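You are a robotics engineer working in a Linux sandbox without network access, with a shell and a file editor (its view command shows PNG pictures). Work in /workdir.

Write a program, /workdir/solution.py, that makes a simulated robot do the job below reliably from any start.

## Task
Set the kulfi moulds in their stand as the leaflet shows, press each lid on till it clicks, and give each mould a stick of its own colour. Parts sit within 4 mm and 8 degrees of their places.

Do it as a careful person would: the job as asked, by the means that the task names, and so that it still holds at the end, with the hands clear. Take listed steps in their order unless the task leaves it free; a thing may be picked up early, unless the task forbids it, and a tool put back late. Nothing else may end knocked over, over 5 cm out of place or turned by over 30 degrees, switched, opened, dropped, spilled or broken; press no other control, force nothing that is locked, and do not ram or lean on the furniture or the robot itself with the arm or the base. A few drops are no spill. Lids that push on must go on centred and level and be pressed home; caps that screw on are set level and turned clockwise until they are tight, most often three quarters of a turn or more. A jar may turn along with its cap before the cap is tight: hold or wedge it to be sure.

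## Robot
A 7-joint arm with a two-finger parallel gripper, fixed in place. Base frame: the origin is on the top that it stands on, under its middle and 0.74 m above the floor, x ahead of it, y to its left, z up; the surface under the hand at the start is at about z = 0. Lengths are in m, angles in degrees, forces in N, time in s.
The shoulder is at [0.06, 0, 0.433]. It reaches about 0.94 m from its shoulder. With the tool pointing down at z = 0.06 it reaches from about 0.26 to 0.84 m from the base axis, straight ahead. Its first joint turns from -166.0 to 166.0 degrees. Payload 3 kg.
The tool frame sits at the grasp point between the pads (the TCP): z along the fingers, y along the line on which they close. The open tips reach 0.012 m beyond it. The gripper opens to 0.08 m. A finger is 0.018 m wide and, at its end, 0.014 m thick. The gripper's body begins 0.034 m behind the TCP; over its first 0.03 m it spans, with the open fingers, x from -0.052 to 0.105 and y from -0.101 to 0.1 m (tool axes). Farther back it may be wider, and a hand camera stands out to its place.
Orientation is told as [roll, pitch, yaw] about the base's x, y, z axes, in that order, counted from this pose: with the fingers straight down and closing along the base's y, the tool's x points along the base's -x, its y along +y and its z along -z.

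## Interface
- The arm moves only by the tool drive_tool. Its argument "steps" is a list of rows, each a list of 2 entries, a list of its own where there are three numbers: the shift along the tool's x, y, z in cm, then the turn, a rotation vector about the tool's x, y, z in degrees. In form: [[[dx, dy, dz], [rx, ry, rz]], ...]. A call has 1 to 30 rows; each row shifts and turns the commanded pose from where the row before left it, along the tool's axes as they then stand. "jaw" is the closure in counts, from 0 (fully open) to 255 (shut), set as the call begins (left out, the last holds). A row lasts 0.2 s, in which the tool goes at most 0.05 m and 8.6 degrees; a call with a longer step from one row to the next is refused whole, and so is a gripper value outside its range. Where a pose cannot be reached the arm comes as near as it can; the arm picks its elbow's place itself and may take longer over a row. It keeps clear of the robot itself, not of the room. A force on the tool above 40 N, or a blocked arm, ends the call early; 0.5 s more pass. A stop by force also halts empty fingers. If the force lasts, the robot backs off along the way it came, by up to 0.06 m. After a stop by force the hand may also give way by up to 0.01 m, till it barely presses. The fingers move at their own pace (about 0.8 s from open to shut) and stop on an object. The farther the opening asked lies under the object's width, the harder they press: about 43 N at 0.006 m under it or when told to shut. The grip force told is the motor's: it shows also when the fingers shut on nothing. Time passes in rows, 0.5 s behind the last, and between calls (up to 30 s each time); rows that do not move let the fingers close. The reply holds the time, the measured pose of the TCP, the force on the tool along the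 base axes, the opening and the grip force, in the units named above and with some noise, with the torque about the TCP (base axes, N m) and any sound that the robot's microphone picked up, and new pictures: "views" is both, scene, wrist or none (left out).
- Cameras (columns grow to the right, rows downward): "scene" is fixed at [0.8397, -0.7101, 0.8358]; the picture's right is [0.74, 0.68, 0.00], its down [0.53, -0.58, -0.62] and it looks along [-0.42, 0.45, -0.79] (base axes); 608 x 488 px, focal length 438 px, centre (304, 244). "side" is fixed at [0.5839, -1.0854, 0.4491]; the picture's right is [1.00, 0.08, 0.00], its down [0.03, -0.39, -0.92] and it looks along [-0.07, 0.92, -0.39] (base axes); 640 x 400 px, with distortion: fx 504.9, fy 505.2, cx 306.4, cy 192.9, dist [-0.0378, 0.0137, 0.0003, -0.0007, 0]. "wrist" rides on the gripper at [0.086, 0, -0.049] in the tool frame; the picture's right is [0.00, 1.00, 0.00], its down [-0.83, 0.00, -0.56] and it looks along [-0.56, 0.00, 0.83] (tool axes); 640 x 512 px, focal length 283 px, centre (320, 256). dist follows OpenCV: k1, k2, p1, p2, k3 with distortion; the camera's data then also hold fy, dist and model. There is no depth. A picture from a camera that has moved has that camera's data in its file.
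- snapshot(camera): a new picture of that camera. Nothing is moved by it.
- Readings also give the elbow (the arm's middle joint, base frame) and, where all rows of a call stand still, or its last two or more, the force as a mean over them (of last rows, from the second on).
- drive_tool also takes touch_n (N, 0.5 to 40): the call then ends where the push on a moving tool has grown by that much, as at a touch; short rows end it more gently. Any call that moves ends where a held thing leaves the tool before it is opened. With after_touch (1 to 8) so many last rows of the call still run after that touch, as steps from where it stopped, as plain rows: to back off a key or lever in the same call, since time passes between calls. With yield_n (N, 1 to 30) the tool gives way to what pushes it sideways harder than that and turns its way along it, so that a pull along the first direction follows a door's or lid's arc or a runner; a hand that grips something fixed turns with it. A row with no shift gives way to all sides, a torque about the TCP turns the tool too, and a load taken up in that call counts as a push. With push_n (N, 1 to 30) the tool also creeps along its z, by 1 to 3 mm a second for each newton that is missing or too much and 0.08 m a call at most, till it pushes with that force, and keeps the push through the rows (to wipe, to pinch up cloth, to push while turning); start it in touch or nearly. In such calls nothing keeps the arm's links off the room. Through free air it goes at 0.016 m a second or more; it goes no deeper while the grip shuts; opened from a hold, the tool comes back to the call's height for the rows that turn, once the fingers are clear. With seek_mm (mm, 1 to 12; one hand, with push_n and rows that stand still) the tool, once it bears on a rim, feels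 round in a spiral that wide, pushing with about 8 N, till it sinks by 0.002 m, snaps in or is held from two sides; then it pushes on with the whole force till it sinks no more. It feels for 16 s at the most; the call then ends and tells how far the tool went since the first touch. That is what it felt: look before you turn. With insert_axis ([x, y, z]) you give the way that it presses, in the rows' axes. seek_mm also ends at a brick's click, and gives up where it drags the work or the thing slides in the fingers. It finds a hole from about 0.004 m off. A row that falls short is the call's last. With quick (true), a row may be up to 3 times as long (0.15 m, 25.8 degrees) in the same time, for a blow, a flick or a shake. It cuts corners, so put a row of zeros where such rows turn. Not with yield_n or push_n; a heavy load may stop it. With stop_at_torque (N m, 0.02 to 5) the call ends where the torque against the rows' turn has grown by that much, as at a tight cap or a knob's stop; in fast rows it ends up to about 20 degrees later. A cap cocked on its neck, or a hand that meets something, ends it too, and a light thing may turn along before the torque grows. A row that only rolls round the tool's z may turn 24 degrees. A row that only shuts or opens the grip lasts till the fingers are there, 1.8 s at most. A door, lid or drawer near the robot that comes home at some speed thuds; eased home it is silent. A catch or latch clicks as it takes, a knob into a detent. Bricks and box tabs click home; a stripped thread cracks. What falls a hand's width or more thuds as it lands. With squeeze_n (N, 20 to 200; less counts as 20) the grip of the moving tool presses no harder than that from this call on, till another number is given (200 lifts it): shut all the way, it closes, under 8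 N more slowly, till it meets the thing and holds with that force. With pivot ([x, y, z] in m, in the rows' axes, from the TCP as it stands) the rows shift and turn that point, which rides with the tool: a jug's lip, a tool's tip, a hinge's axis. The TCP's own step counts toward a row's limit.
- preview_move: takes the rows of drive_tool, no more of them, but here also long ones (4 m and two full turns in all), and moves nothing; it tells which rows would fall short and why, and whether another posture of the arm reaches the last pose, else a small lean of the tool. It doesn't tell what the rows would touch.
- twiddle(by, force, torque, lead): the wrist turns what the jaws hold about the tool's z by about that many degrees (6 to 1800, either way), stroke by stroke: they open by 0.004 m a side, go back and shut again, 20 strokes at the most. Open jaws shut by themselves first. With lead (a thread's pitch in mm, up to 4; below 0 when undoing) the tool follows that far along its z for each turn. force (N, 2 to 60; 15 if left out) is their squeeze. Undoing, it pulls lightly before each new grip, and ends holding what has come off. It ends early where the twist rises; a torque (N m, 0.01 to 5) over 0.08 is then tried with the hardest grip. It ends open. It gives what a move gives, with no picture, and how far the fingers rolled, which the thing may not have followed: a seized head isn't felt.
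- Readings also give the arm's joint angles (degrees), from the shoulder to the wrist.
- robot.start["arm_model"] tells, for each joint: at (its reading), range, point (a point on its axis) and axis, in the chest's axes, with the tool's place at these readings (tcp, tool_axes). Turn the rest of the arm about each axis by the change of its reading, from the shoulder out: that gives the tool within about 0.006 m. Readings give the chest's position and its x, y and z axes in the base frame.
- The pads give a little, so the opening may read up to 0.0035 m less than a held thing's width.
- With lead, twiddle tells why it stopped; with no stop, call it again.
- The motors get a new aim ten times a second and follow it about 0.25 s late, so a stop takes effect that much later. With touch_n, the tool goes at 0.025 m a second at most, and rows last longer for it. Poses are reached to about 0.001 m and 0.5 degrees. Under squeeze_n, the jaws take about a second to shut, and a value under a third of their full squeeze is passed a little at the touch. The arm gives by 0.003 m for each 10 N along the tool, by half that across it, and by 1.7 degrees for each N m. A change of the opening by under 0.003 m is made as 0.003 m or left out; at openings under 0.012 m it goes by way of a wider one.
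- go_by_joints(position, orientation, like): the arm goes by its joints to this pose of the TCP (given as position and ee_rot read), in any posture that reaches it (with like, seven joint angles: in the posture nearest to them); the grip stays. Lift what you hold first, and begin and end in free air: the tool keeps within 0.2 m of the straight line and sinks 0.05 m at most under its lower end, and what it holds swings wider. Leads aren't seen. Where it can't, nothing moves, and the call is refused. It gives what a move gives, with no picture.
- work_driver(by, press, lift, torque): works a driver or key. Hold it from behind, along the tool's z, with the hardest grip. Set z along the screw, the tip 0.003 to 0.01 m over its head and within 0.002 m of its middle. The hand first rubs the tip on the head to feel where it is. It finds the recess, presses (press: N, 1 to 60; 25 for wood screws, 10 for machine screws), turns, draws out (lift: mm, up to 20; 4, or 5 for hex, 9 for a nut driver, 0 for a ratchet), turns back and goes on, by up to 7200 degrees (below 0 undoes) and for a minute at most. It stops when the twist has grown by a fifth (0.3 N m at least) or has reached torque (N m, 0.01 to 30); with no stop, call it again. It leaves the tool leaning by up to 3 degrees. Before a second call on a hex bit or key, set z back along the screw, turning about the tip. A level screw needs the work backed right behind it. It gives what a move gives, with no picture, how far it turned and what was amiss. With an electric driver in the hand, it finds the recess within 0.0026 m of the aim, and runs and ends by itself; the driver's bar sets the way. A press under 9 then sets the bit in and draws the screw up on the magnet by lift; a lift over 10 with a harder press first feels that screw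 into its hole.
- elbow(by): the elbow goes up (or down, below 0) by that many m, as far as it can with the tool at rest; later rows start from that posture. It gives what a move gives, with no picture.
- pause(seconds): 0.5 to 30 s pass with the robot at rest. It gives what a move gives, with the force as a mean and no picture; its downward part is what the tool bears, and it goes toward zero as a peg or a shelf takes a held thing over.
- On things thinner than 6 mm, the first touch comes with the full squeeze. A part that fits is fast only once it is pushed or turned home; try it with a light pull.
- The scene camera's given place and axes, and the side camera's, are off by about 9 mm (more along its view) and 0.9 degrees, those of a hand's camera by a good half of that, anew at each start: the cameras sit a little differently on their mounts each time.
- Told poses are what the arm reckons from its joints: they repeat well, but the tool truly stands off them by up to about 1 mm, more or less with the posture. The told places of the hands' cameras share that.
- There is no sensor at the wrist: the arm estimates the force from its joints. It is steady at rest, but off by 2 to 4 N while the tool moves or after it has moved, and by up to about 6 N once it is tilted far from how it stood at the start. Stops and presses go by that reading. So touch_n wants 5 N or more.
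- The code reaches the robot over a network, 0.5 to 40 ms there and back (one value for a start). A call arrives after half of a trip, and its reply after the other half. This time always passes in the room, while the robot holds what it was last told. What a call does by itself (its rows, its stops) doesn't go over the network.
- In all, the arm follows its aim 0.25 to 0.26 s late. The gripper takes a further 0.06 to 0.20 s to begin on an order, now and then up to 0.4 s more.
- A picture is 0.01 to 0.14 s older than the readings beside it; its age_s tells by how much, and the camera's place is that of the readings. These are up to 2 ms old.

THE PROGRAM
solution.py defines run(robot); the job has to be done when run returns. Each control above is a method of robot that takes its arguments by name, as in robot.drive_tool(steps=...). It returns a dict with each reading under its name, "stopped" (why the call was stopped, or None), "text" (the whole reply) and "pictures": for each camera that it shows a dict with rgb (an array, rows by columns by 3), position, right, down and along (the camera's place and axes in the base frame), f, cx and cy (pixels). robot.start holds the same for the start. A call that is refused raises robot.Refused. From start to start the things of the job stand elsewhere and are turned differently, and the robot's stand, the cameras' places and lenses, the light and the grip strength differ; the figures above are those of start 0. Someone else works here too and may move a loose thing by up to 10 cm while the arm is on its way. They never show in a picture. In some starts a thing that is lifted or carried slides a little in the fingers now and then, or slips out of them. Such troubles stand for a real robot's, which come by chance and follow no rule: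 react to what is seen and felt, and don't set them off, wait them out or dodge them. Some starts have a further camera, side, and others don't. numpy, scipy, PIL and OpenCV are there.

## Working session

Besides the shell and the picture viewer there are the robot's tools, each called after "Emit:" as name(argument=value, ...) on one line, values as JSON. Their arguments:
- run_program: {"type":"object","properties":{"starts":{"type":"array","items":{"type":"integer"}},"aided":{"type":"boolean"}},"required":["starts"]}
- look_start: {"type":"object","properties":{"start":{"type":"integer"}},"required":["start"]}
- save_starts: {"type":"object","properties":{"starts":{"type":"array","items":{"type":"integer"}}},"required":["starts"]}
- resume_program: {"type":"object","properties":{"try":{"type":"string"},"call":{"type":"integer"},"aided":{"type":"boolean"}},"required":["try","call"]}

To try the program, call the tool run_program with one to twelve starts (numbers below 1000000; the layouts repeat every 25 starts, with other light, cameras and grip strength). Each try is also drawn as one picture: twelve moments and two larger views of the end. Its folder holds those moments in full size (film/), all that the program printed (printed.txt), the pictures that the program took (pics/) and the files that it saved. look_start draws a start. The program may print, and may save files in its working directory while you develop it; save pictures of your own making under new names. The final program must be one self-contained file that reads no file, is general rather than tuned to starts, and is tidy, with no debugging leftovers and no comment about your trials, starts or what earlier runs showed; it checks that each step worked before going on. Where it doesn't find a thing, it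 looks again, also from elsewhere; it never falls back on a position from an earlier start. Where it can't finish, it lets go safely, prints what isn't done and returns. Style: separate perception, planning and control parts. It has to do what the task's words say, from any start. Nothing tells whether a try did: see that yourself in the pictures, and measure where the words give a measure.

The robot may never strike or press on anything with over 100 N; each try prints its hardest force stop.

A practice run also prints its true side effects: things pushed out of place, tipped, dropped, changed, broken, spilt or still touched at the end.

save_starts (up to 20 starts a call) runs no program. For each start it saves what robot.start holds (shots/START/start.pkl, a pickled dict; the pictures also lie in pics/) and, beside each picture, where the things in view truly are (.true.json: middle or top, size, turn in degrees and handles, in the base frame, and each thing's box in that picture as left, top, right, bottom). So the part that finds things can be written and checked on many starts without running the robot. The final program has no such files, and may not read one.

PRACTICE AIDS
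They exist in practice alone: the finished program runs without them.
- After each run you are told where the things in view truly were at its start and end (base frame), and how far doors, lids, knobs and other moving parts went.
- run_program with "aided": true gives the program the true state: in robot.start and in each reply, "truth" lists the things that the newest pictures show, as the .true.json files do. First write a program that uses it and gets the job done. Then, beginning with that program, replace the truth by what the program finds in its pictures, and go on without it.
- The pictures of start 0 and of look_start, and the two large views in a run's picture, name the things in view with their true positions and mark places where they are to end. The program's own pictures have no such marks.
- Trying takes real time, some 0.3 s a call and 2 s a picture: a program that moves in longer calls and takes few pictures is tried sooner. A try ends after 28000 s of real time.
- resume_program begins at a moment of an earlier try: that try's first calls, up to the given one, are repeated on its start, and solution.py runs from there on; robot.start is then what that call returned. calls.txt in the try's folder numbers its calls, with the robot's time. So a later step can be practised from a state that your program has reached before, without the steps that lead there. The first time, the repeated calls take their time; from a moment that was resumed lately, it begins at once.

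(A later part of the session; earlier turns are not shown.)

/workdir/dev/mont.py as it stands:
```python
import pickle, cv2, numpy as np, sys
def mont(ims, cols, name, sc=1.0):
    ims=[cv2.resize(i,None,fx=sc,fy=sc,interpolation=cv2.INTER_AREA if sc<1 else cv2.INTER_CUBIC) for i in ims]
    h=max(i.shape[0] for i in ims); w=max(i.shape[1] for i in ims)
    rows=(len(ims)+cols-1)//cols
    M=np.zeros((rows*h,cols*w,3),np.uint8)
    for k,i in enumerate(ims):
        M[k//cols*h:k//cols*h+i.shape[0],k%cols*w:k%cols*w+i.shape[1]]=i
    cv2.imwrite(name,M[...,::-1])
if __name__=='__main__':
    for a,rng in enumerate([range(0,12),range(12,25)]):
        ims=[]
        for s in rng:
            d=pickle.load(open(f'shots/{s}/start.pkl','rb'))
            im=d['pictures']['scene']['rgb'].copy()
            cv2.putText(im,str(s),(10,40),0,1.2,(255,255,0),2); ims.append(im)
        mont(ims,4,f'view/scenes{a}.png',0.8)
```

View /workdir/runs/021_start502/film.png

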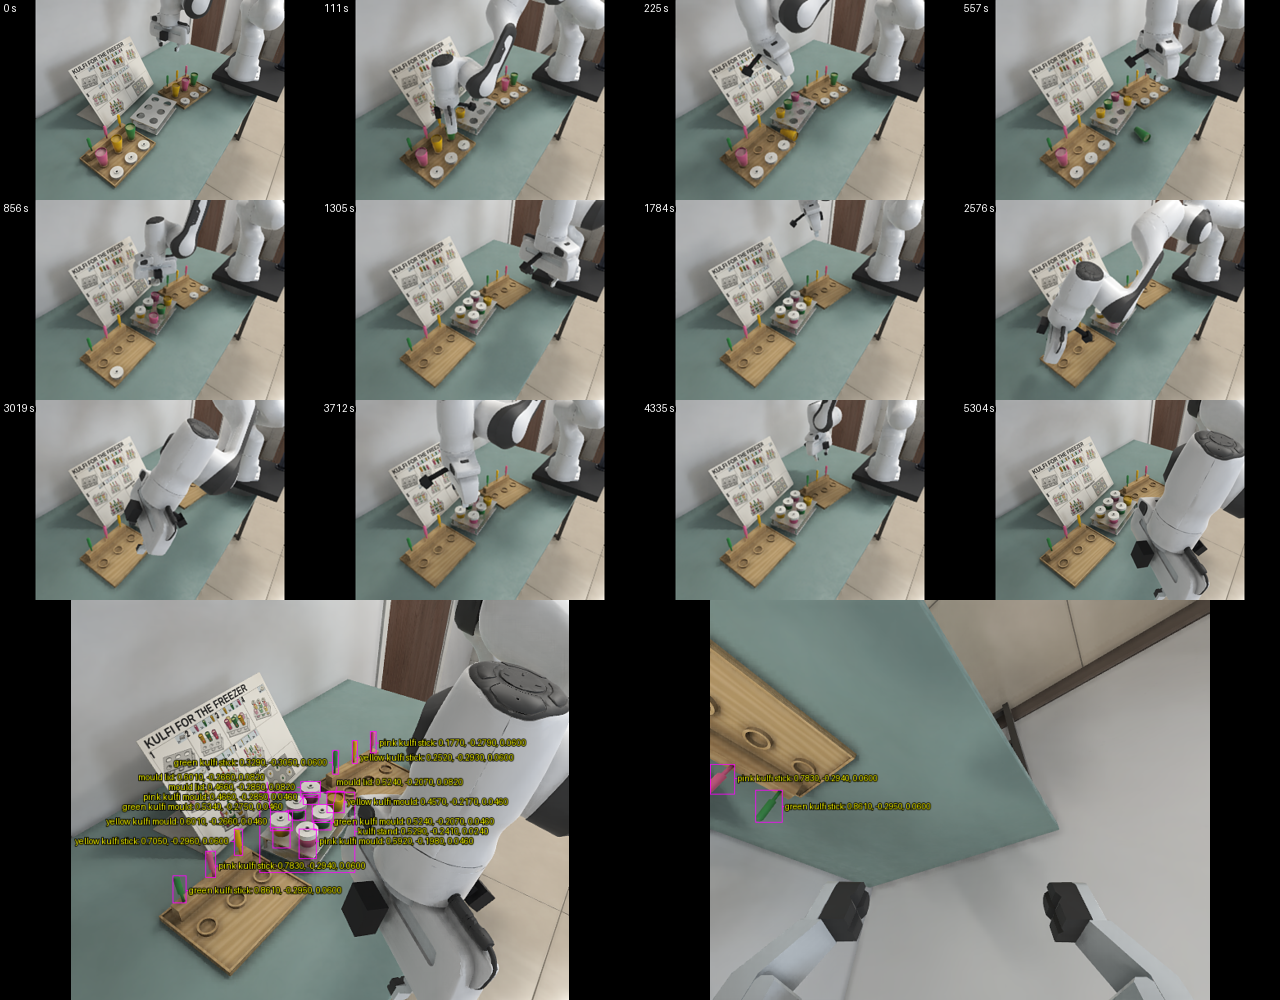

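```bash
cd /workdir/runs && ls 021_start502 021_start502/film | head -50; cd ../dev; cat load.py sh.py pics.py tr.py
```

```text
021_start502:
calls.txt
film
film.png
out.pkl
pics
printed.txt
solution.py

021_start502/film:
00_0s.png
01_111s.png
02_225s.png
03_557s.png
04_856s.png
05_1305s.png
06_1784s.png
07_2576s.png
08_3019s.png
09_3712s.png
10_4335s.png
11_5304s.png
import sys,types,pickle,time,numpy as np,cv2
sys.path.insert(0,'/workdir/dev')
from mont import mont
M=types.ModuleType('M'); sys.modules['M']=M
import os
exec(compile(''.join(open('/workdir/src/'+f).read() for f in sorted(os.listdir('/workdir/src')) if f.endswith('.py')),'/workdir/dev/all.py','exec'),M.__dict__)
open('/workdir/dev/all.py','w').write(''.join(open('/workdir/src/'+f).read() for f in sorted(os.listdir('/workdir/src')) if f.endswith('.py')))
np.set_printoptions(precision=4,suppress=True,linewidth=170)
NOERR=M.Pose(np.zeros(3),np.eye(3))
def sockets(): return [M.Socket(r,c,None) for r in (0,1) for c in range(3)]
def draw(v,curves,sc=1.,mask=True,text=None):
    im=v.image.copy()
    if mask: im=im*(0.6+0.4*v.free[...,None])
    im=cv2.resize(np.clip(im,0,255).astype(np.uint8),None,fx=sc,fy=sc,interpolation=cv2.INTER_CUBIC)
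    for c in curves:
        for s in v.project(c):
            if abs(s).max()<3000:
                p=np.round(((s+.5)*sc-.5)*16).astype(int); m=p.mean(0).astype(int)
                cv2.circle(im,tuple(map(int,m)),14,(255,0,0),-1,cv2.LINE_AA,4)
    im=np.ascontiguousarray(im[::-1,::-1])
    if text: cv2.putText(im,text,(5,22),0,.7,(255,255,0),2)
    return im
def unplain(o):
    if isinstance(o,dict):
        d={k:unplain(v) for k,v in o.items() if k!='_' and not (k=='attempts' and o.get('_')=='Part')}
        if o.get('_')=='Hold' and 'pinch' not in d: d['pinch']=M.USUAL_PINCH[d['part'].kind]
        return getattr(M,o['_'])(**d) if '_' in o else d
    if isinstance(o,list): return [unplain(v) for v in o]
    return o
def log(run):
    import glob
    f=sorted(glob.glob(f'/workdir/runs/{run}/out.pkl'))[-1]
    return [unplain(d) for d in pickle.load(open(f,'rb'))]
def view(d,err=None):
    r=dict(d); r['pictures']={c:dict(p,rgb=cv2.imdecode(p['rgb'],1)) for c,p in d['pictures'].items()}
    return M.View(r,err or d['state'][2])
from load import *
def overlay(d,b=None):
    v=view(d); bb,h,_=d['state']; bb=b or bb
    C=[M.outline(v,p,p.tilt>25) for p in bb.parts() if np.linalg.norm(p.top-v.camera.p)<.5]
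    if h: C.append(M.outline(v,h.carried(v.tool),True))
    return draw(v,C,1,mask=False,text=str(d['n'])+' '+d['where'][-3][:9])
if __name__=='__main__':
    L=log(sys.argv[1]); a,b=int(sys.argv[2]),int(sys.argv[3])
    ims=[overlay(d) for d in L[:-1] if a<=d['n']<=b and d.get('pictures')][:int(sys.argv[4]) if len(sys.argv)>4 else 6]
    mont(ims,3 if len(ims)<=6 else 4,'/workdir/view/a.png',.85 if len(ims)<=6 else .7)
from load import *
from sh import overlay
# usage: pics.py run:n run:n ...   (first picture at or after n)
ims=[]; cache={}
for a in sys.argv[1:]:
    r,n=a.split(':')[:2]; L=cache.setdefault(r,None) or log(r); cache[r]=L
    k=int(a.split(':')[2]) if a.count(':')>1 else 1
    ims+=[overlay(d) for d in [d for d in L[:-1] if d['n']>=int(n) and d.get('pictures')][:k]]
mont(ims,3 if len(ims) in (5,6,9) else 2 if len(ims)<=4 else 4,'/workdir/view/a.png',1 if len(ims)<=4 else .8 if len(ims)<=6 else .65)
from load import *
SK=('time_s','position','ee_rot','force','ft_torque','width','grasp_force','joint angles','elbow','chest position','chest axes','joints allow a turn about the tool\'s z of')
def line(d):
    a={k:v for k,v in d['args'].items() if k not in('steps','insert_axis','position','orientation','like')}
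    extra=[l[:150] for l in d['text'].split('\n') if l.split(':')[0] not in SK and 'picture' not in l and 'wrist' not in l] if d['call']!='preview_move' else d.get('would fall short','')
    h=d.get('state',[0,None])[1]
    return f"{d['n']} {'/'.join(w for w in d['where'] if w not in('work','step','drive','move','picture','<genexpr>'))} {len(d['args'].get('steps',[]))} {a or ''} {d.get('position','')} {d.get('ee_rot','')} F{d.get('force','')} w{d.get('width','')} {extra or ''}"+(f" H{np.round(h.top*1000,1)}/{h.lean:.1f}" if h else '')
if __name__=='__main__':
    L=log(sys.argv[1]); a,b=int(sys.argv[2]),int(sys.argv[3])
    for d in L[:-1]:
        if a<=d['n']<=b: print(line(d))
```

```bash
cd /workdir/dev && python tr.py 021_start502 585 600 | cut -c1-220; python tr.py 021_start511 1188 1195 | cut -c1-220;  python tr.py 021_start517 645 652 | cut -c1-220; python pics.py 021_start502:589:3 021_start511:1192:3 021_start517:649:3
```

```text
585 pick 3  [0.2044, -0.1534, 0.0545] [0.1, 24.0, -78.5] F[0.0, 0.3, -0.6] w0.0481  H[-3.5 -0.   2.8]/-24.0
586 pick 4  [0.2416, -0.2045, 0.1606] [0.1, 24.0, -78.5] F[-0.1, -0.1, -1.4] w0.0481  H[-3.5 -0.   2.8]/-24.0
587 place/carry_over/can_drive 2    F w  H[-3.5 -0.   2.8]/-24.0
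588 place/carry_over 8  [0.4847, -0.2395, 0.1602] [0.0, 24.2, -38.8] F[-1.1, -1.3, 0.4] w0.0 ['mean force: [-1.04, -1.01, 0.33]'] H[-3.5 -0.   2.8]/-24.0
589 <module>/reorient/rise 3  [0.4839, -0.2397, 0.2505] [0.0, 24.0, -38.8] F[-0.3, -0.3, -1.1] w0.0  H[-3.5 -0.   2.8]/-24.0
590 _run_code/<module>/reorient/set_jaws 1 {'jaw': 0} [0.4839, -0.2397, 0.2499] [0.0, 24.1, -38.8] F[-0.1, -0.5, -0.7] w0.0799 ['mean force: [-0.11, -0.49, -0.76]']
591 inspect_stand/look_at/fly_to/rise 3  [0.4834, -0.239, 0.3197] [0.0, 24.0, -38.8] F[-0.4, -0.5, -0.9] w0.0799 
592 reorient/inspect_stand/look_at/fly_to 0  [0.5301, -0.2433, 0.3207] [0.1, -0.1, -77.4] F[-1.8, -0.6, -0.4] w0.0799 
593 inspect_stand/look_at/fly_to 2  [0.5296, -0.2428, 0.2658] [0.1, 0.0, -77.3] F[0.3, -0.2, 2.1] w0.0799 
594 reorient/inspect_stand/look_at/look 1 {'views': 'wrist'} [0.5293, -0.2427, 0.266] [0.1, 0.0, -77.3] F[0.3, -0.2, 2.0] w0.0799 ['mean force: [0.32, -0.17, 1.96]']
595 search_lacking/look_round/fly_to/rise 2  [0.5293, -0.2427, 0.32] [0.1, 0.0, -77.3] F[-0.9, -0.1, -0.5] w0.0799 
596 reorient/search_lacking/look_round/fly_to 0  [0.5793, -0.222, 0.3196] [0.1, 30.1, 10.5] F[1.3, -0.5, 0.4] w0.0799 
597 search_lacking/look_round/fly_to 4  [0.5794, -0.2223, 0.2102] [-0.1, 30.1, 10.3] F[0.7, 0.1, 1.7] w0.0799 
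598 reorient/search_lacking/look_round/look 1 {'views': 'wrist'} [0.5791, -0.2221, 0.2102] [0.0, 30.1, 10.3] F[0.6, -0.2, 1.4] w0.0799 ['mean force: [0.64, -0.19, 1.36]']
599 search_lacking/look_round/fly_to/rise 4  [0.5786, -0.2219, 0.3204] [0.0, 30.0, 10.4] F[-0.1, 1.7, -0.1] w0.0799 
600 reorient/search_lacking/look_round/fly_to 0  [0.4288, -0.2605, 0.3161] [0.0, -15.0, 20.4] F[0.5, -0.1, -0.6] w0.0799 
1188 pick 3  [0.2478, -0.0059, 0.0539] [0.1, 16.0, -33.4] F[1.2, -0.6, 0.5] w0.0482  H[-4.3 -0.   2.8]/-16.0
1189 pick 5  [0.3689, -0.019, 0.1612] [0.1, 16.1, -33.4] F[0.8, -0.5, 1.1] w0.0482  H[-4.3 -0.   2.8]/-16.0
1190 place/carry_over/can_drive 2    F w  H[-4.3 -0.   2.8]/-16.0
1191 place/carry_over 7  [0.4794, 0.1899, 0.1602] [-0.1, 16.2, 5.2] F[0.0, -1.5, 0.3] w0.0 ['mean force: [0.25, -1.24, 0.66]'] H[-4.3 -0.   2.8]/-16.0
1192 <module>/reorient/rise 3  [0.4789, 0.1895, 0.2502] [-0.1, 15.9, 5.2] F[0.7, -0.7, 1.0] w0.0  H[-4.3 -0.   2.8]/-16.0
1193 _run_code/<module>/reorient/set_jaws 1 {'jaw': 0} [0.4792, 0.1895, 0.2502] [-0.1, 16.0, 5.2] F[0.7, -0.7, 1.2] w0.08 ['mean force: [0.77, -0.67, 1.19]']
1194 inspect_stand/look_at/fly_to/rise 3  [0.4789, 0.1893, 0.3202] [-0.1, 15.9, 5.2] F[2.1, 0.3, 1.0] w0.08 
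1195 reorient/inspect_stand/look_at/fly_to 0  [0.5279, 0.222, 0.3198] [-0.1, -0.1, -34.6] F[0.3, -0.6, -0.1] w0.08 
645 pick 3  [0.2742, 0.0517, 0.0523] [0.0, 4.0, -13.5] F[1.8, -0.8, -3.4] w0.047  H[-0.7  0.   2.4]/-4.0
646 pick 5  [0.3997, 0.0982, 0.1603] [0.0, 4.0, -13.5] F[0.0, -2.0, -2.8] w0.047  H[-0.7  0.   2.4]/-4.0
647 place/carry_over/can_drive 2    F w  H[-0.7  0.   2.4]/-4.0
648 place/carry_over 5  [0.4671, 0.2421, 0.1596] [-0.1, 4.2, -8.8] F[1.3, 0.1, -2.9] w0.0 ['mean force: [1.32, 0.11, -2.88]'] H[-0.7  0.   2.4]/-4.0
649 <module>/reorient/rise 3  [0.4667, 0.242, 0.25] [0.0, 4.0, -8.7] F[-0.4, -0.8, -3.3] w0.0  H[-0.7  0.   2.4]/-4.0
650 _run_code/<module>/reorient/set_jaws 1 {'jaw': 0} [0.4668, 0.242, 0.2499] [0.0, 4.0, -8.7] F[-0.4, -0.9, -3.2] w0.08 ['mean force: [-0.44, -0.89, -3.13]']
651 inspect_stand/look_at/fly_to/rise 3  [0.4664, 0.2421, 0.3204] [0.0, 4.0, -8.7] F[-0.4, -0.5, -3.8] w0.08 
652 reorient/inspect_stand/look_at/fly_to 0  [0.4348, 0.1732, 0.3199] [0.3, 0.0, -45.1] F[0.3, 0.4, -2.2] w0.08 
```

View /workdir/view/a.png

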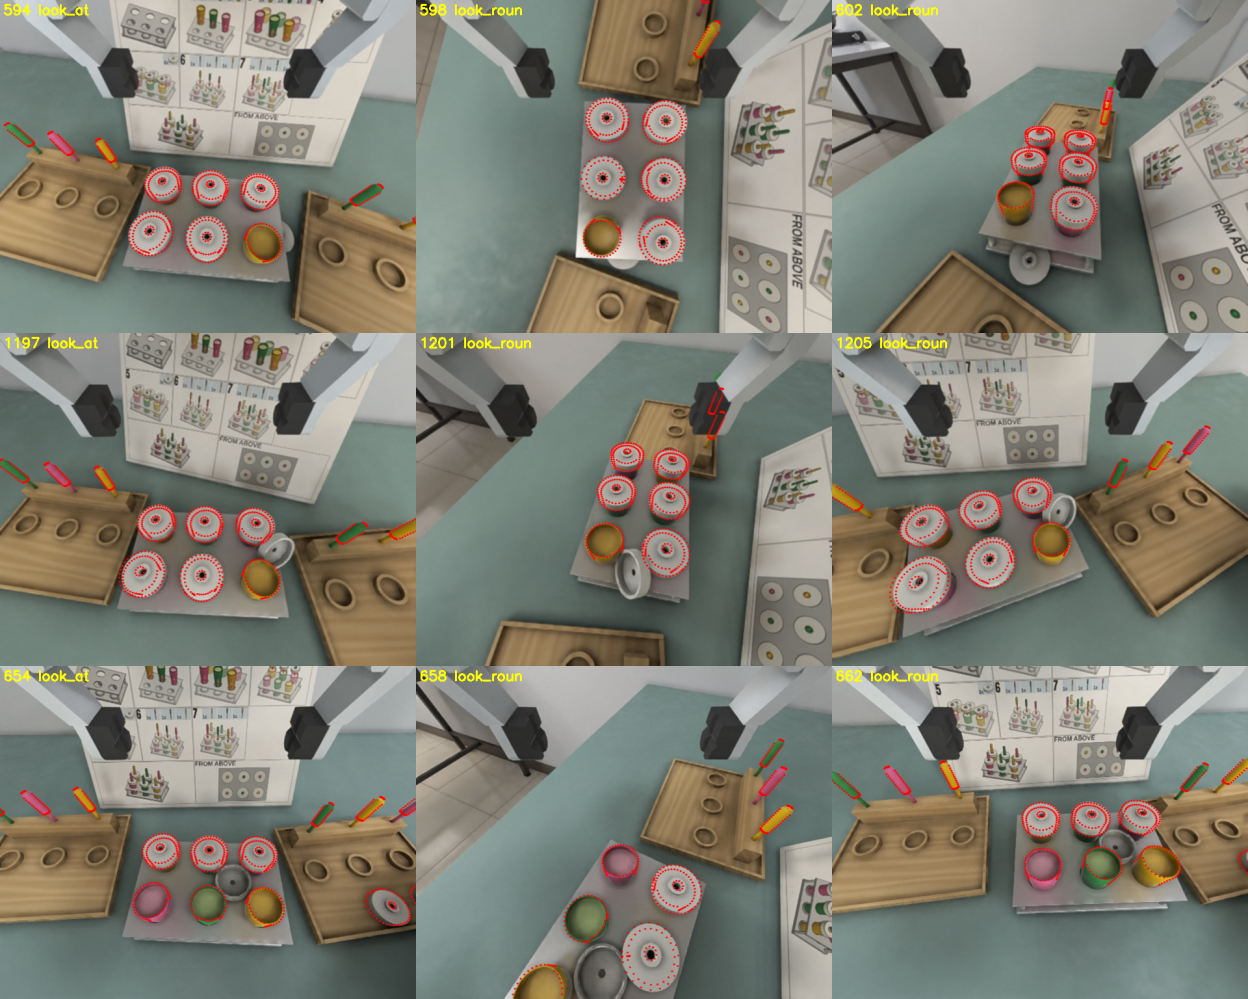

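```bash
cd /workdir && sed -n 1,360p src/p1_see.py
```

```text
# ======================================================================================
# Perception: pictures and edges
# ======================================================================================

FINGER_LINK = hull_points((-0.012, 0.016, -0.040), (0.012, 0.044, -0.012), (-0.010, 0.003), (0.010, 0.020), 0.03)
PLATE = hull_points(PLATE_LOW, PLATE_HIGH, spacing=0.01)
WORKSPACE, STEEP = 1.05, 0.5


def ramp(value, zero, one):
    return np.clip((value - zero) / (one - zero), 0.0, 1.0)


def edge_weight(length):
    return np.sqrt(np.minimum(length / 3, 1))


def small_move(values):
    """The frame for a shift and a rotation vector."""
    return Pose(np.array(values[:3], float), Rotation.from_rotvec(values[3:6], degrees=True).as_matrix())


def paint_maps(image):
    """For each colour of the kit, how well each pixel has it."""
    hue, saturation, value = cv2.split(cv2.cvtColor(image / 255, cv2.COLOR_RGB2HSV))
    lit = ramp(value, 0.04, 0.10)
    return {"pink": ramp(np.abs(wrap(hue - 345)), 32, 22) * ramp(saturation, 0.15, 0.23) * lit,
            "yellow": ramp(np.abs(wrap(hue - 46)), 15, 10) * ramp(saturation, 0.52, 0.62) * lit,
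            "green": ramp(np.abs(wrap(hue - 102)), 52, 42) * ramp(saturation, 0.20, 0.29) * lit,
            "white": ramp(saturation, 0.28, 0.18) * ramp(value, 0.15, 0.25)}


class View:
    """A picture of the wrist camera. Curves are arrays of short segments, of shape (..., count, 2, 3)."""

    def __init__(self, reading, mount_error):
        picture = reading["pictures"]["wrist"]
        self.image = cv2.GaussianBlur(picture["rgb"].astype(np.float32), (0, 0), 0.7)
        self.focal, self.centre = picture["f"], np.array([picture["cx"], picture["cy"]]) - 0.5
        self.tool = told_pose(reading)
        axes = np.array([picture["right"], picture["down"], picture["along"]], float).T
        self.told = Pose(self.tool.outward(CAMERA_PLACE), Rotation.from_matrix(axes).as_matrix())
        self.camera = self.told.then(mount_error)
        self.paint = paint_maps(self.image)
        self.grains = {}
        self.free = np.zeros(self.image.shape[:2], np.float32)
        self.free[3:-12, 3:-3] = 1
        for side in (1, -1):
            for piece in (FINGER[FINGER[:, 2] > -0.008], FINGER_LINK):
                self.cover(self.tool.outward((piece + [0.0, reading["width"] / 2, 0.0]) * [1, side, 1]))

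    def project(self, points):
        local = self.camera.inward(points)
        return local[..., :2] / np.maximum(local[..., 2:], 1e-3) * self.focal + self.centre

    def cover(self, points):
        """Leave out the pixels that a convex thing hides."""
        points = points[self.camera.inward(points)[:, 2] > 0.005]
        if len(points):
            hull = cv2.convexHull(np.round(self.project(points)).astype(np.int32))
            cv2.fillConvexPoly(self.free, hull, 0)
            cv2.polylines(self.free, [hull], True, 0, 5)

    def less(self, things):
        view = copy.copy(self)
        view.free = self.free.copy()
        for points in things:
            view.cover(points)
        return view

    def behind(self, things, place):
        """This view less what is hidden by those of the things that are nearer or higher than the place."""
        return self.less(points for points in things if points[:, 2].mean() > place[2]
                         or apart(points.mean(0), self.camera.p) < apart(place, self.camera.p) - 0.01)

    def places(self, height, step, reach):
        """The points at a height that a grid of pixels shows, as far as they are near and seen from above."""
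        rows, columns = np.mgrid[0:self.free.shape[0]:step, 0:self.free.shape[1]:step].reshape(2, -1)
        rays = np.c_[(np.c_[columns, rows] - self.centre) / self.focal, np.ones(len(rows))] @ self.camera.R.T
        rays = rays[(unit(rays)[:, 2] < min(-STEEP, (height - self.camera.p[2]) / reach)) & (height < self.camera.p[2])]
        points = self.camera.p + rays * ((height - self.camera.p[2]) / rays[:, 2:])
        return points[np.hypot(points[:, 0], points[:, 1]) < WORKSPACE]

    @staticmethod
    def sample(layer, pixels):
        """A layer's values between its pixels, and zero outside."""
        flat = np.clip(pixels, -9, 9999).reshape(-1, 2).astype(np.float32)
        padded = np.concatenate([flat, np.zeros((1024 - len(flat) % 1024, 2), np.float32)]).reshape(-1, 1024, 2)
        values = cv2.remap(layer, padded, None, cv2.INTER_LINEAR)
        return values.reshape(-1, *layer.shape[2:])[:len(flat)].reshape(pixels.shape[:-1] + layer.shape[2:])

    def grain(self, blur):
        """For each pixel the doubled angle of the edge there, as a vector that is near 1 for a clear edge."""
        if blur not in self.grains:
            smooth = cv2.GaussianBlur(np.sqrt(self.image + 8), (0, 0), blur)
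            across, down = (cv2.Sobel(smooth, -1, *order) * blur / 8 for order in ((1, 0), (0, 1)))
            xx, xy, yy = dot(across, across), dot(across, down), dot(down, down)
            self.grains[blur] = np.dstack([xx - yy, 2 * xy]) / (xx + yy + 0.12 ** 2)[..., None]
        return self.grains[blur]

    def support(self, curves, blur=1.0, least=0.5):
        """How much of the curves' length the picture's edges bear out; at least that share has to be in sight."""
        ends = self.project(curves)
        middle, run = ends.mean(-2), ends[..., 1, :] - ends[..., 0, :]
        length = np.minimum(np.linalg.norm(run, axis=-1), 200) + 1e-9
        grain, seen = self.sample(self.grain(blur), middle), self.sample(self.free, middle)
        along = grain[..., 0] * (run[..., 1] ** 2 - run[..., 0] ** 2) - 2 * grain[..., 1] * run[..., 0] * run[..., 1]
        along /= dot(run, run) + 1e-9
        return dot(along * seen, length) / np.maximum(dot(seen, length), least * length.sum(-1))

    def in_sight(self, curves):
        return float(self.sample(self.free, self.project(curves.mean(-2))).mean())

    def nearest_edges(self, curves, reach):
        """For each segment: the clearest edge within reach across it, its normal, and its weight."""
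        ends = self.project(curves)
        middle, run = ends.mean(1), ends[:, 1] - ends[:, 0]
        length = np.linalg.norm(run, axis=1) + 1e-9
        normal = run[:, ::-1] * [1, -1] / length[:, None]
        offsets = np.arange(-reach - 0.5, reach + 0.51, 0.25)
        line = middle[:, None] + offsets[:, None] * normal[:, None]
        change = np.linalg.norm(self.sample(self.image, line + 0.75 * normal[:, None])
                                - self.sample(self.image, line - 0.75 * normal[:, None]), axis=-1)
        peak = (change[:, 1:-1] >= change[:, :-2]) & (change[:, 1:-1] >= change[:, 2:])
        merit = peak * change[:, 1:-1] * np.exp(-(offsets[1:-1] / reach) ** 2)
        best = merit.argmax(1) + 1
        strength = change[np.arange(len(best)), best] * (merit.max(1) > 0)
        weight = ramp(strength, 4, 14) * edge_weight(length) * (self.sample(self.free, middle) > 0.99)
        return middle + offsets[best][:, None] * normal, normal, weight

    def snugness(self, curves):
        """The share of the curves in sight that lies right on sharp edges; mere shading doesn't count."""
        ends = self.project(curves)
        edge, _, weight = self.nearest_edges(curves, 1.5)
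        whole = edge_weight(np.linalg.norm(ends[:, 1] - ends[:, 0], axis=1)) * self.sample(self.free, ends.mean(1))
        return weight @ ramp(np.linalg.norm(edge - ends.mean(1), axis=1), 1.6, 0.6) / (whole.sum() + 1.0)


def fit_edges(views, model, guess, spread, reaches=(4.0, 2.5, 1.5)):
    """The values, near the guess by about spread, for which model(values, view) lies on the pictures' edges."""
    guess, spread = np.array(guess, float), np.array(spread, float)
    change = np.zeros(len(guess))
    for reach in reaches:
        edges = [view.nearest_edges(model(guess + change * spread, view), reach) for view in views]
        scale = max(0.5, reach / 3)

        def misfit(trial):
            gaps = [dot(view.project(model(guess + trial * spread, view)).mean(1) - edge, normal) / scale
                    for view, (edge, normal, _) in zip(views, edges)]
            gaps, weights = np.concatenate(gaps), np.concatenate([weight for _, _, weight in edges])
            return np.concatenate([weights * np.sign(gaps) * np.sqrt(np.log1p(gaps ** 2)), trial])

        change = least_squares(misfit, change, xtol=1e-3, max_nfev=20).x
    return guess + change * spread


def peaks(places, scores, spacing, least, count):
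    """The indices of the best scores whose places keep this far apart."""
    scores, chosen = scores.copy(), []
    while len(chosen) < count and len(scores) and scores.max() > least:
        chosen.append(int(scores.argmax()))
        scores[np.linalg.norm(places - places[chosen[-1]], axis=1) < spacing] = least
    return chosen


# ======================================================================================
# Perception: the outlines of the things
# ======================================================================================

def around(radius, height, angle):
    return np.stack(np.broadcast_arrays(radius * np.cos(angle), radius * np.sin(angle), height), -1)


def segments(points):
    return np.stack([points[..., :-1, :], points[..., 1:, :]], -2)


def arc(radius, height, middle=0.0, half=np.pi, count=24):
    return segments(around(radius, height, middle + half * np.linspace(-1, 1, count + 1)))


def rectangle(low, high, height=0.0, count=12):
    corners = [(*low, height), (high[0], low[1], height), (*high, height), (low[0], high[1], height)]
    return np.concatenate([segments(np.linspace(a, b, count + 1)) for a, b in zip(corners, np.roll(corners, -1, 0))])


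def facing(eye, radius, taper=0.0):
    """Toward where a round wall faces an eye, and how far to each side of that it is seen."""
    cosine = (radius + taper * eye[..., 2:]) / (np.hypot(eye[..., :1], eye[..., 1:2]) + 1e-9)
    return np.arctan2(eye[..., 1:2], eye[..., :1]), np.arccos(np.clip(cosine, -1, 1))


def flanks(eye, radius, top, bottom, count, taper=0.0):
    """The two lines where a round wall turns out of sight; they shrink to nothing if it isn't seen."""
    bearing, half = facing(eye, radius, taper)
    heights = top + (bottom - top) * np.linspace(0, 1, count + 1) * (half > 0)
    return [segments(around(radius + taper * heights, heights, bearing + side * half)) for side in (-1, 1)]


def end_rim(eye, radius, height, side, count, taper=0.0, share=1.0):
    """Where a top (side 1) or a bottom (side -1) stands against the background: the far edge if its face is seen."""
    bearing, half = facing(eye - height * UP, radius, taper)
    seen = side * (eye[..., 2:] - height) > 0
    return arc(radius, height, bearing + np.pi * seen, share * np.where(seen, np.pi - half, half), count)


MOUTH_RADIUS, BELLY_RADIUS, BELLY, HEEL = 0.0191, 0.0188, -0.030, -0.0736
BORE_RADIUS, SKIRT_RADIUS = 0.0053, 0.0210
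CROWN_RADIUS, TIP_RADIUS, CHAMFER, END_WEIGHT = 0.0043, 0.0014, 0.0035, 3


def mould_outline(eye, whole):
    upper = (BELLY_RADIUS - MOULD_RADIUS) / BELLY
    lower = (MOULD_FOOT_RADIUS - BELLY_RADIUS) / (HEEL - BELLY)
    bearing, half = facing(eye, MOULD_RADIUS, upper)
    curves = [end_rim(eye, MOULD_RADIUS, 0.0, 1, 24, upper),
              arc(MOUTH_RADIUS, 0.0, bearing, 0.7 * half * (eye[..., 2:] > 0), 8),
              *flanks(eye, MOULD_RADIUS, 0.0, BELLY, 6, upper)]
    if whole:
        curves += [end_rim(eye, MOULD_FOOT_RADIUS, HEEL, -1, 10, lower),
                   *flanks(eye, BELLY_RADIUS - lower * BELLY, BELLY, HEEL, 9, lower)]
    return curves


def bore_in_sight(eye):
    """The height of that end of a lid's bore which faces the eye, and how steeply the eye looks into it."""
    rise = eye[..., 2:] / np.linalg.norm(eye, axis=-1, keepdims=True)
    return np.where(rise > 0, BOSS_HEIGHT, -LID_ROOF), np.abs(rise) * ((rise > 0) | (rise < -0.55))


def lid_outline(eye, whole):
    bearing, half = facing(eye, LID_RADIUS)
    height, steepness = bore_in_sight(eye)
    curves = [end_rim(eye, LID_RADIUS, 0.0, 1, 20), end_rim(eye, LID_RADIUS, -LID_HEIGHT, -1, 16),
              arc(BORE_RADIUS, height, bearing, np.pi * (steepness > 0.15), 10),
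              *flanks(eye, LID_RADIUS, 0.0, -LID_HEIGHT, 3)]
    if whole:
        above, below = eye[..., 2:] > 0, eye[..., 2:] < -LID_HEIGHT
        curves += [arc(LID_RADIUS, 0.0, bearing, half * above, 12),
                   arc(BOSS_RADIUS, BOSS_HEIGHT, bearing, np.pi * above, 12),
                   arc(BOSS_RADIUS, 0.0, bearing, half * above, 6),
                   arc(SKIRT_RADIUS, -LID_HEIGHT, bearing, np.pi * below, 18)]
    return curves


def stick_outline(eye, whole):
    steep = facing(eye, CROWN_RADIUS, (CROWN_RADIUS - HANDLE_RADIUS) / CHAMFER)[1] >= np.pi
    ends = [end_rim(eye, np.where(steep, HANDLE_RADIUS, CROWN_RADIUS), -CHAMFER * steep * 1.0, 1, 5, share=0.6),
            end_rim(eye, HANDLE_RADIUS, -HANDLE_LENGTH, -1, 6, share=0.8)]
    curves = flanks(eye, HANDLE_RADIUS, -CHAMFER - 0.001, -HANDLE_LENGTH, 10)
    if whole:
        tip, taper = STICK_LENGTH * UP, (SHAFT_RADIUS - TIP_RADIUS) / CHAMFER
        point = flanks(eye + tip, TIP_RADIUS, 0.85 * CHAMFER, 0.15 * CHAMFER, 3, taper)
        ends += 2 * [curve - tip for curve in point + [end_rim(eye + tip, TIP_RADIUS, 0.0, -1, 2, share=0.7)]]
        curves += flanks(eye, SHAFT_RADIUS, -HANDLE_LENGTH - 0.012, CHAMFER - STICK_LENGTH, 10)
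    return curves + END_WEIGHT * ends


def eye_of(view, part):
    """Where the camera is in the part's frame."""
    return np.einsum("...ji,...j->...i", part.axes, view.camera.p - part.top)


def on_part(part, points):
    return part.top[..., None, :] + points @ np.swapaxes(part.axes, -1, -2)


def outline(view, part, whole=False):
    """A part's edges as the view would show them; with whole also the faint ones and those a holder would hide."""
    shape = {"mould": mould_outline, "lid": lid_outline, "stick": stick_outline}[part.kind]
    curves = np.concatenate(shape(eye_of(view, part), whole), -3)
    return on_part(part, curves.reshape(*curves.shape[:-3], -1, 3)).reshape(curves.shape)


def painted_points(view, part, whole=False):
    """Points of a part that show its colour."""
    eye = eye_of(view, part)
    bearing, half = facing(eye, MOULD_RADIUS, (BELLY_RADIUS - MOULD_RADIUS) / BELLY)
    if part.kind == "mould":
        fan, depth = np.tile([-0.6, 0.0, 0.6], 3), np.repeat([-0.004, -0.014, -0.024], 3) * (2.7 if whole else 1.0)
        points = np.concatenate([around(MOULD_RADIUS + 0.09 * depth, depth, bearing + half * fan),
                                 around(MOUTH_RADIUS, -0.003, bearing + np.pi + fan[:3])], -2)
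    elif part.kind == "lid":
        points = around(0.018, -0.003, bearing + np.linspace(0, 2 * np.pi, 10, endpoint=False))
    else:
        points = around(0.0, np.linspace(-0.002, 0.006 - (STICK_LENGTH if whole else HANDLE_LENGTH), 7), bearing)
    return on_part(part, points)


def hulls(parts, floor=0.0):
    """Convex sets of points that stand for the parts, from a height upward."""
    return [np.maximum(part.points, [-np.inf, -np.inf, floor]) for part in parts]


# ======================================================================================
# Perception: moulds, lids and sticks
# ======================================================================================

SURE, NEW, HELD = 0.42, 0.55, 0.40
SIGHT = 0.60
UPRIGHT = 3.5
STRAY = {"mould": 0.50, "lid": 0.66, "stick": 0.36}
DRAWS = {"mould": 8000, "lid": 40000, "stick": 8000}


def paint_share(view, part, whole=False):
    """How much of a part has its colour in the picture; a lid's bore has to be dark."""
    pixels = view.project(painted_points(view, part, whole))
    seen = view.sample(view.free, pixels)
    share = dot(view.sample(view.paint[part.colour], pixels), seen) / np.maximum(seen.sum(-1), 0.5 * seen.shape[-1])
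    if part.kind == "lid":
        height, steepness = bore_in_sight(eye_of(view, part))
        bore = view.project(part.top + height * part.axes[..., 2])
        face = np.median(view.sample(view.image, pixels).sum(-1), axis=-1)
        dark = ramp(view.sample(view.image, bore).sum(-1) / (face + 1), 0.92, 0.75)
        share = share * np.maximum(dark, 0.7 - view.sample(view.free, bore) * (steepness[..., 0] > STEEP))
    return share


def likeness(view, part, blur=1.0, known=False, whole=False):
    """How well a part fits the picture, from 0 to 1; less need show of a known one."""
    paint = 0.2 if known and part.kind == "mould" else 0.75
    return (np.maximum(view.support(outline(view, part, whole), blur, 0.35 if known else 0.8), 0)
            * ramp(paint_share(view, part, whole), paint / 4, paint))


def refine(views, part):
    """The part, slid along the bench till it lies on the pictures' edges."""
    def model(values, view):
        return outline(view, part.moved(at_height(values, 0.0)), part.tilt > 25)
    return part.moved(at_height(fit_edges(views, model, [0.0, 0.0], [0.01, 0.01]), 0.0))


def among(view, bench, part):
    """The view less what the other parts, the stand's top and the robot's plate hide of this one."""
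    ends = np.array([view.camera.p, part.top, part.middle])
    if (ends.min(0) < np.add(PLATE_HIGH, 0.02)).all() and (ends.max(0) > np.subtract(PLATE_LOW, 0.02)).all():
        view = view.less([PLATE])
    if part.top[2] < STAND_TOP - 0.005:
        view = view.less([bench.stand.outward(rectangle(-STAND_HALF, STAND_HALF, STAND_TOP)[:, 0])])
    others = hulls(other for other in bench.loose if other is not part)
    others += hulls((other for other in bench.placed() if other is not part), STAND_TOP)
    return view.behind([points for points in others if points[:, 2].max() > part.top[2] - 0.001
                        or apart(points.mean(0), part.top) > 0.01], part.top)


def uncluttered(view, bench, parts):
    """The view less the leaflet and these parts."""
    sheet = sheet_frame(bench.leaflet).outward(rectangle((-SHEET_WIDTH / 2, 0.02), (SHEET_WIDTH / 2, SHEET_HEIGHT)))
    return view.less([sheet[:, 0]] + hulls(part for part in parts if part in bench.loose)
                     + hulls((part for part in parts if part not in bench.loose), STAND_TOP))


def locate(views, bench, part, least=SURE):
    """The top of a part that the newest view shows about where it was thought to be, or None."""
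    views, whole = [among(view, bench, part) for view in views], part.tilt > 25
    shifts = np.mgrid[-6:7, -6:7, 0:1].reshape(3, -1).T * 0.001
    scores = likeness(views[-1], part.moved(shifts), 2.0, True, whole) - 5 * np.linalg.norm(shifts, axis=1)
```

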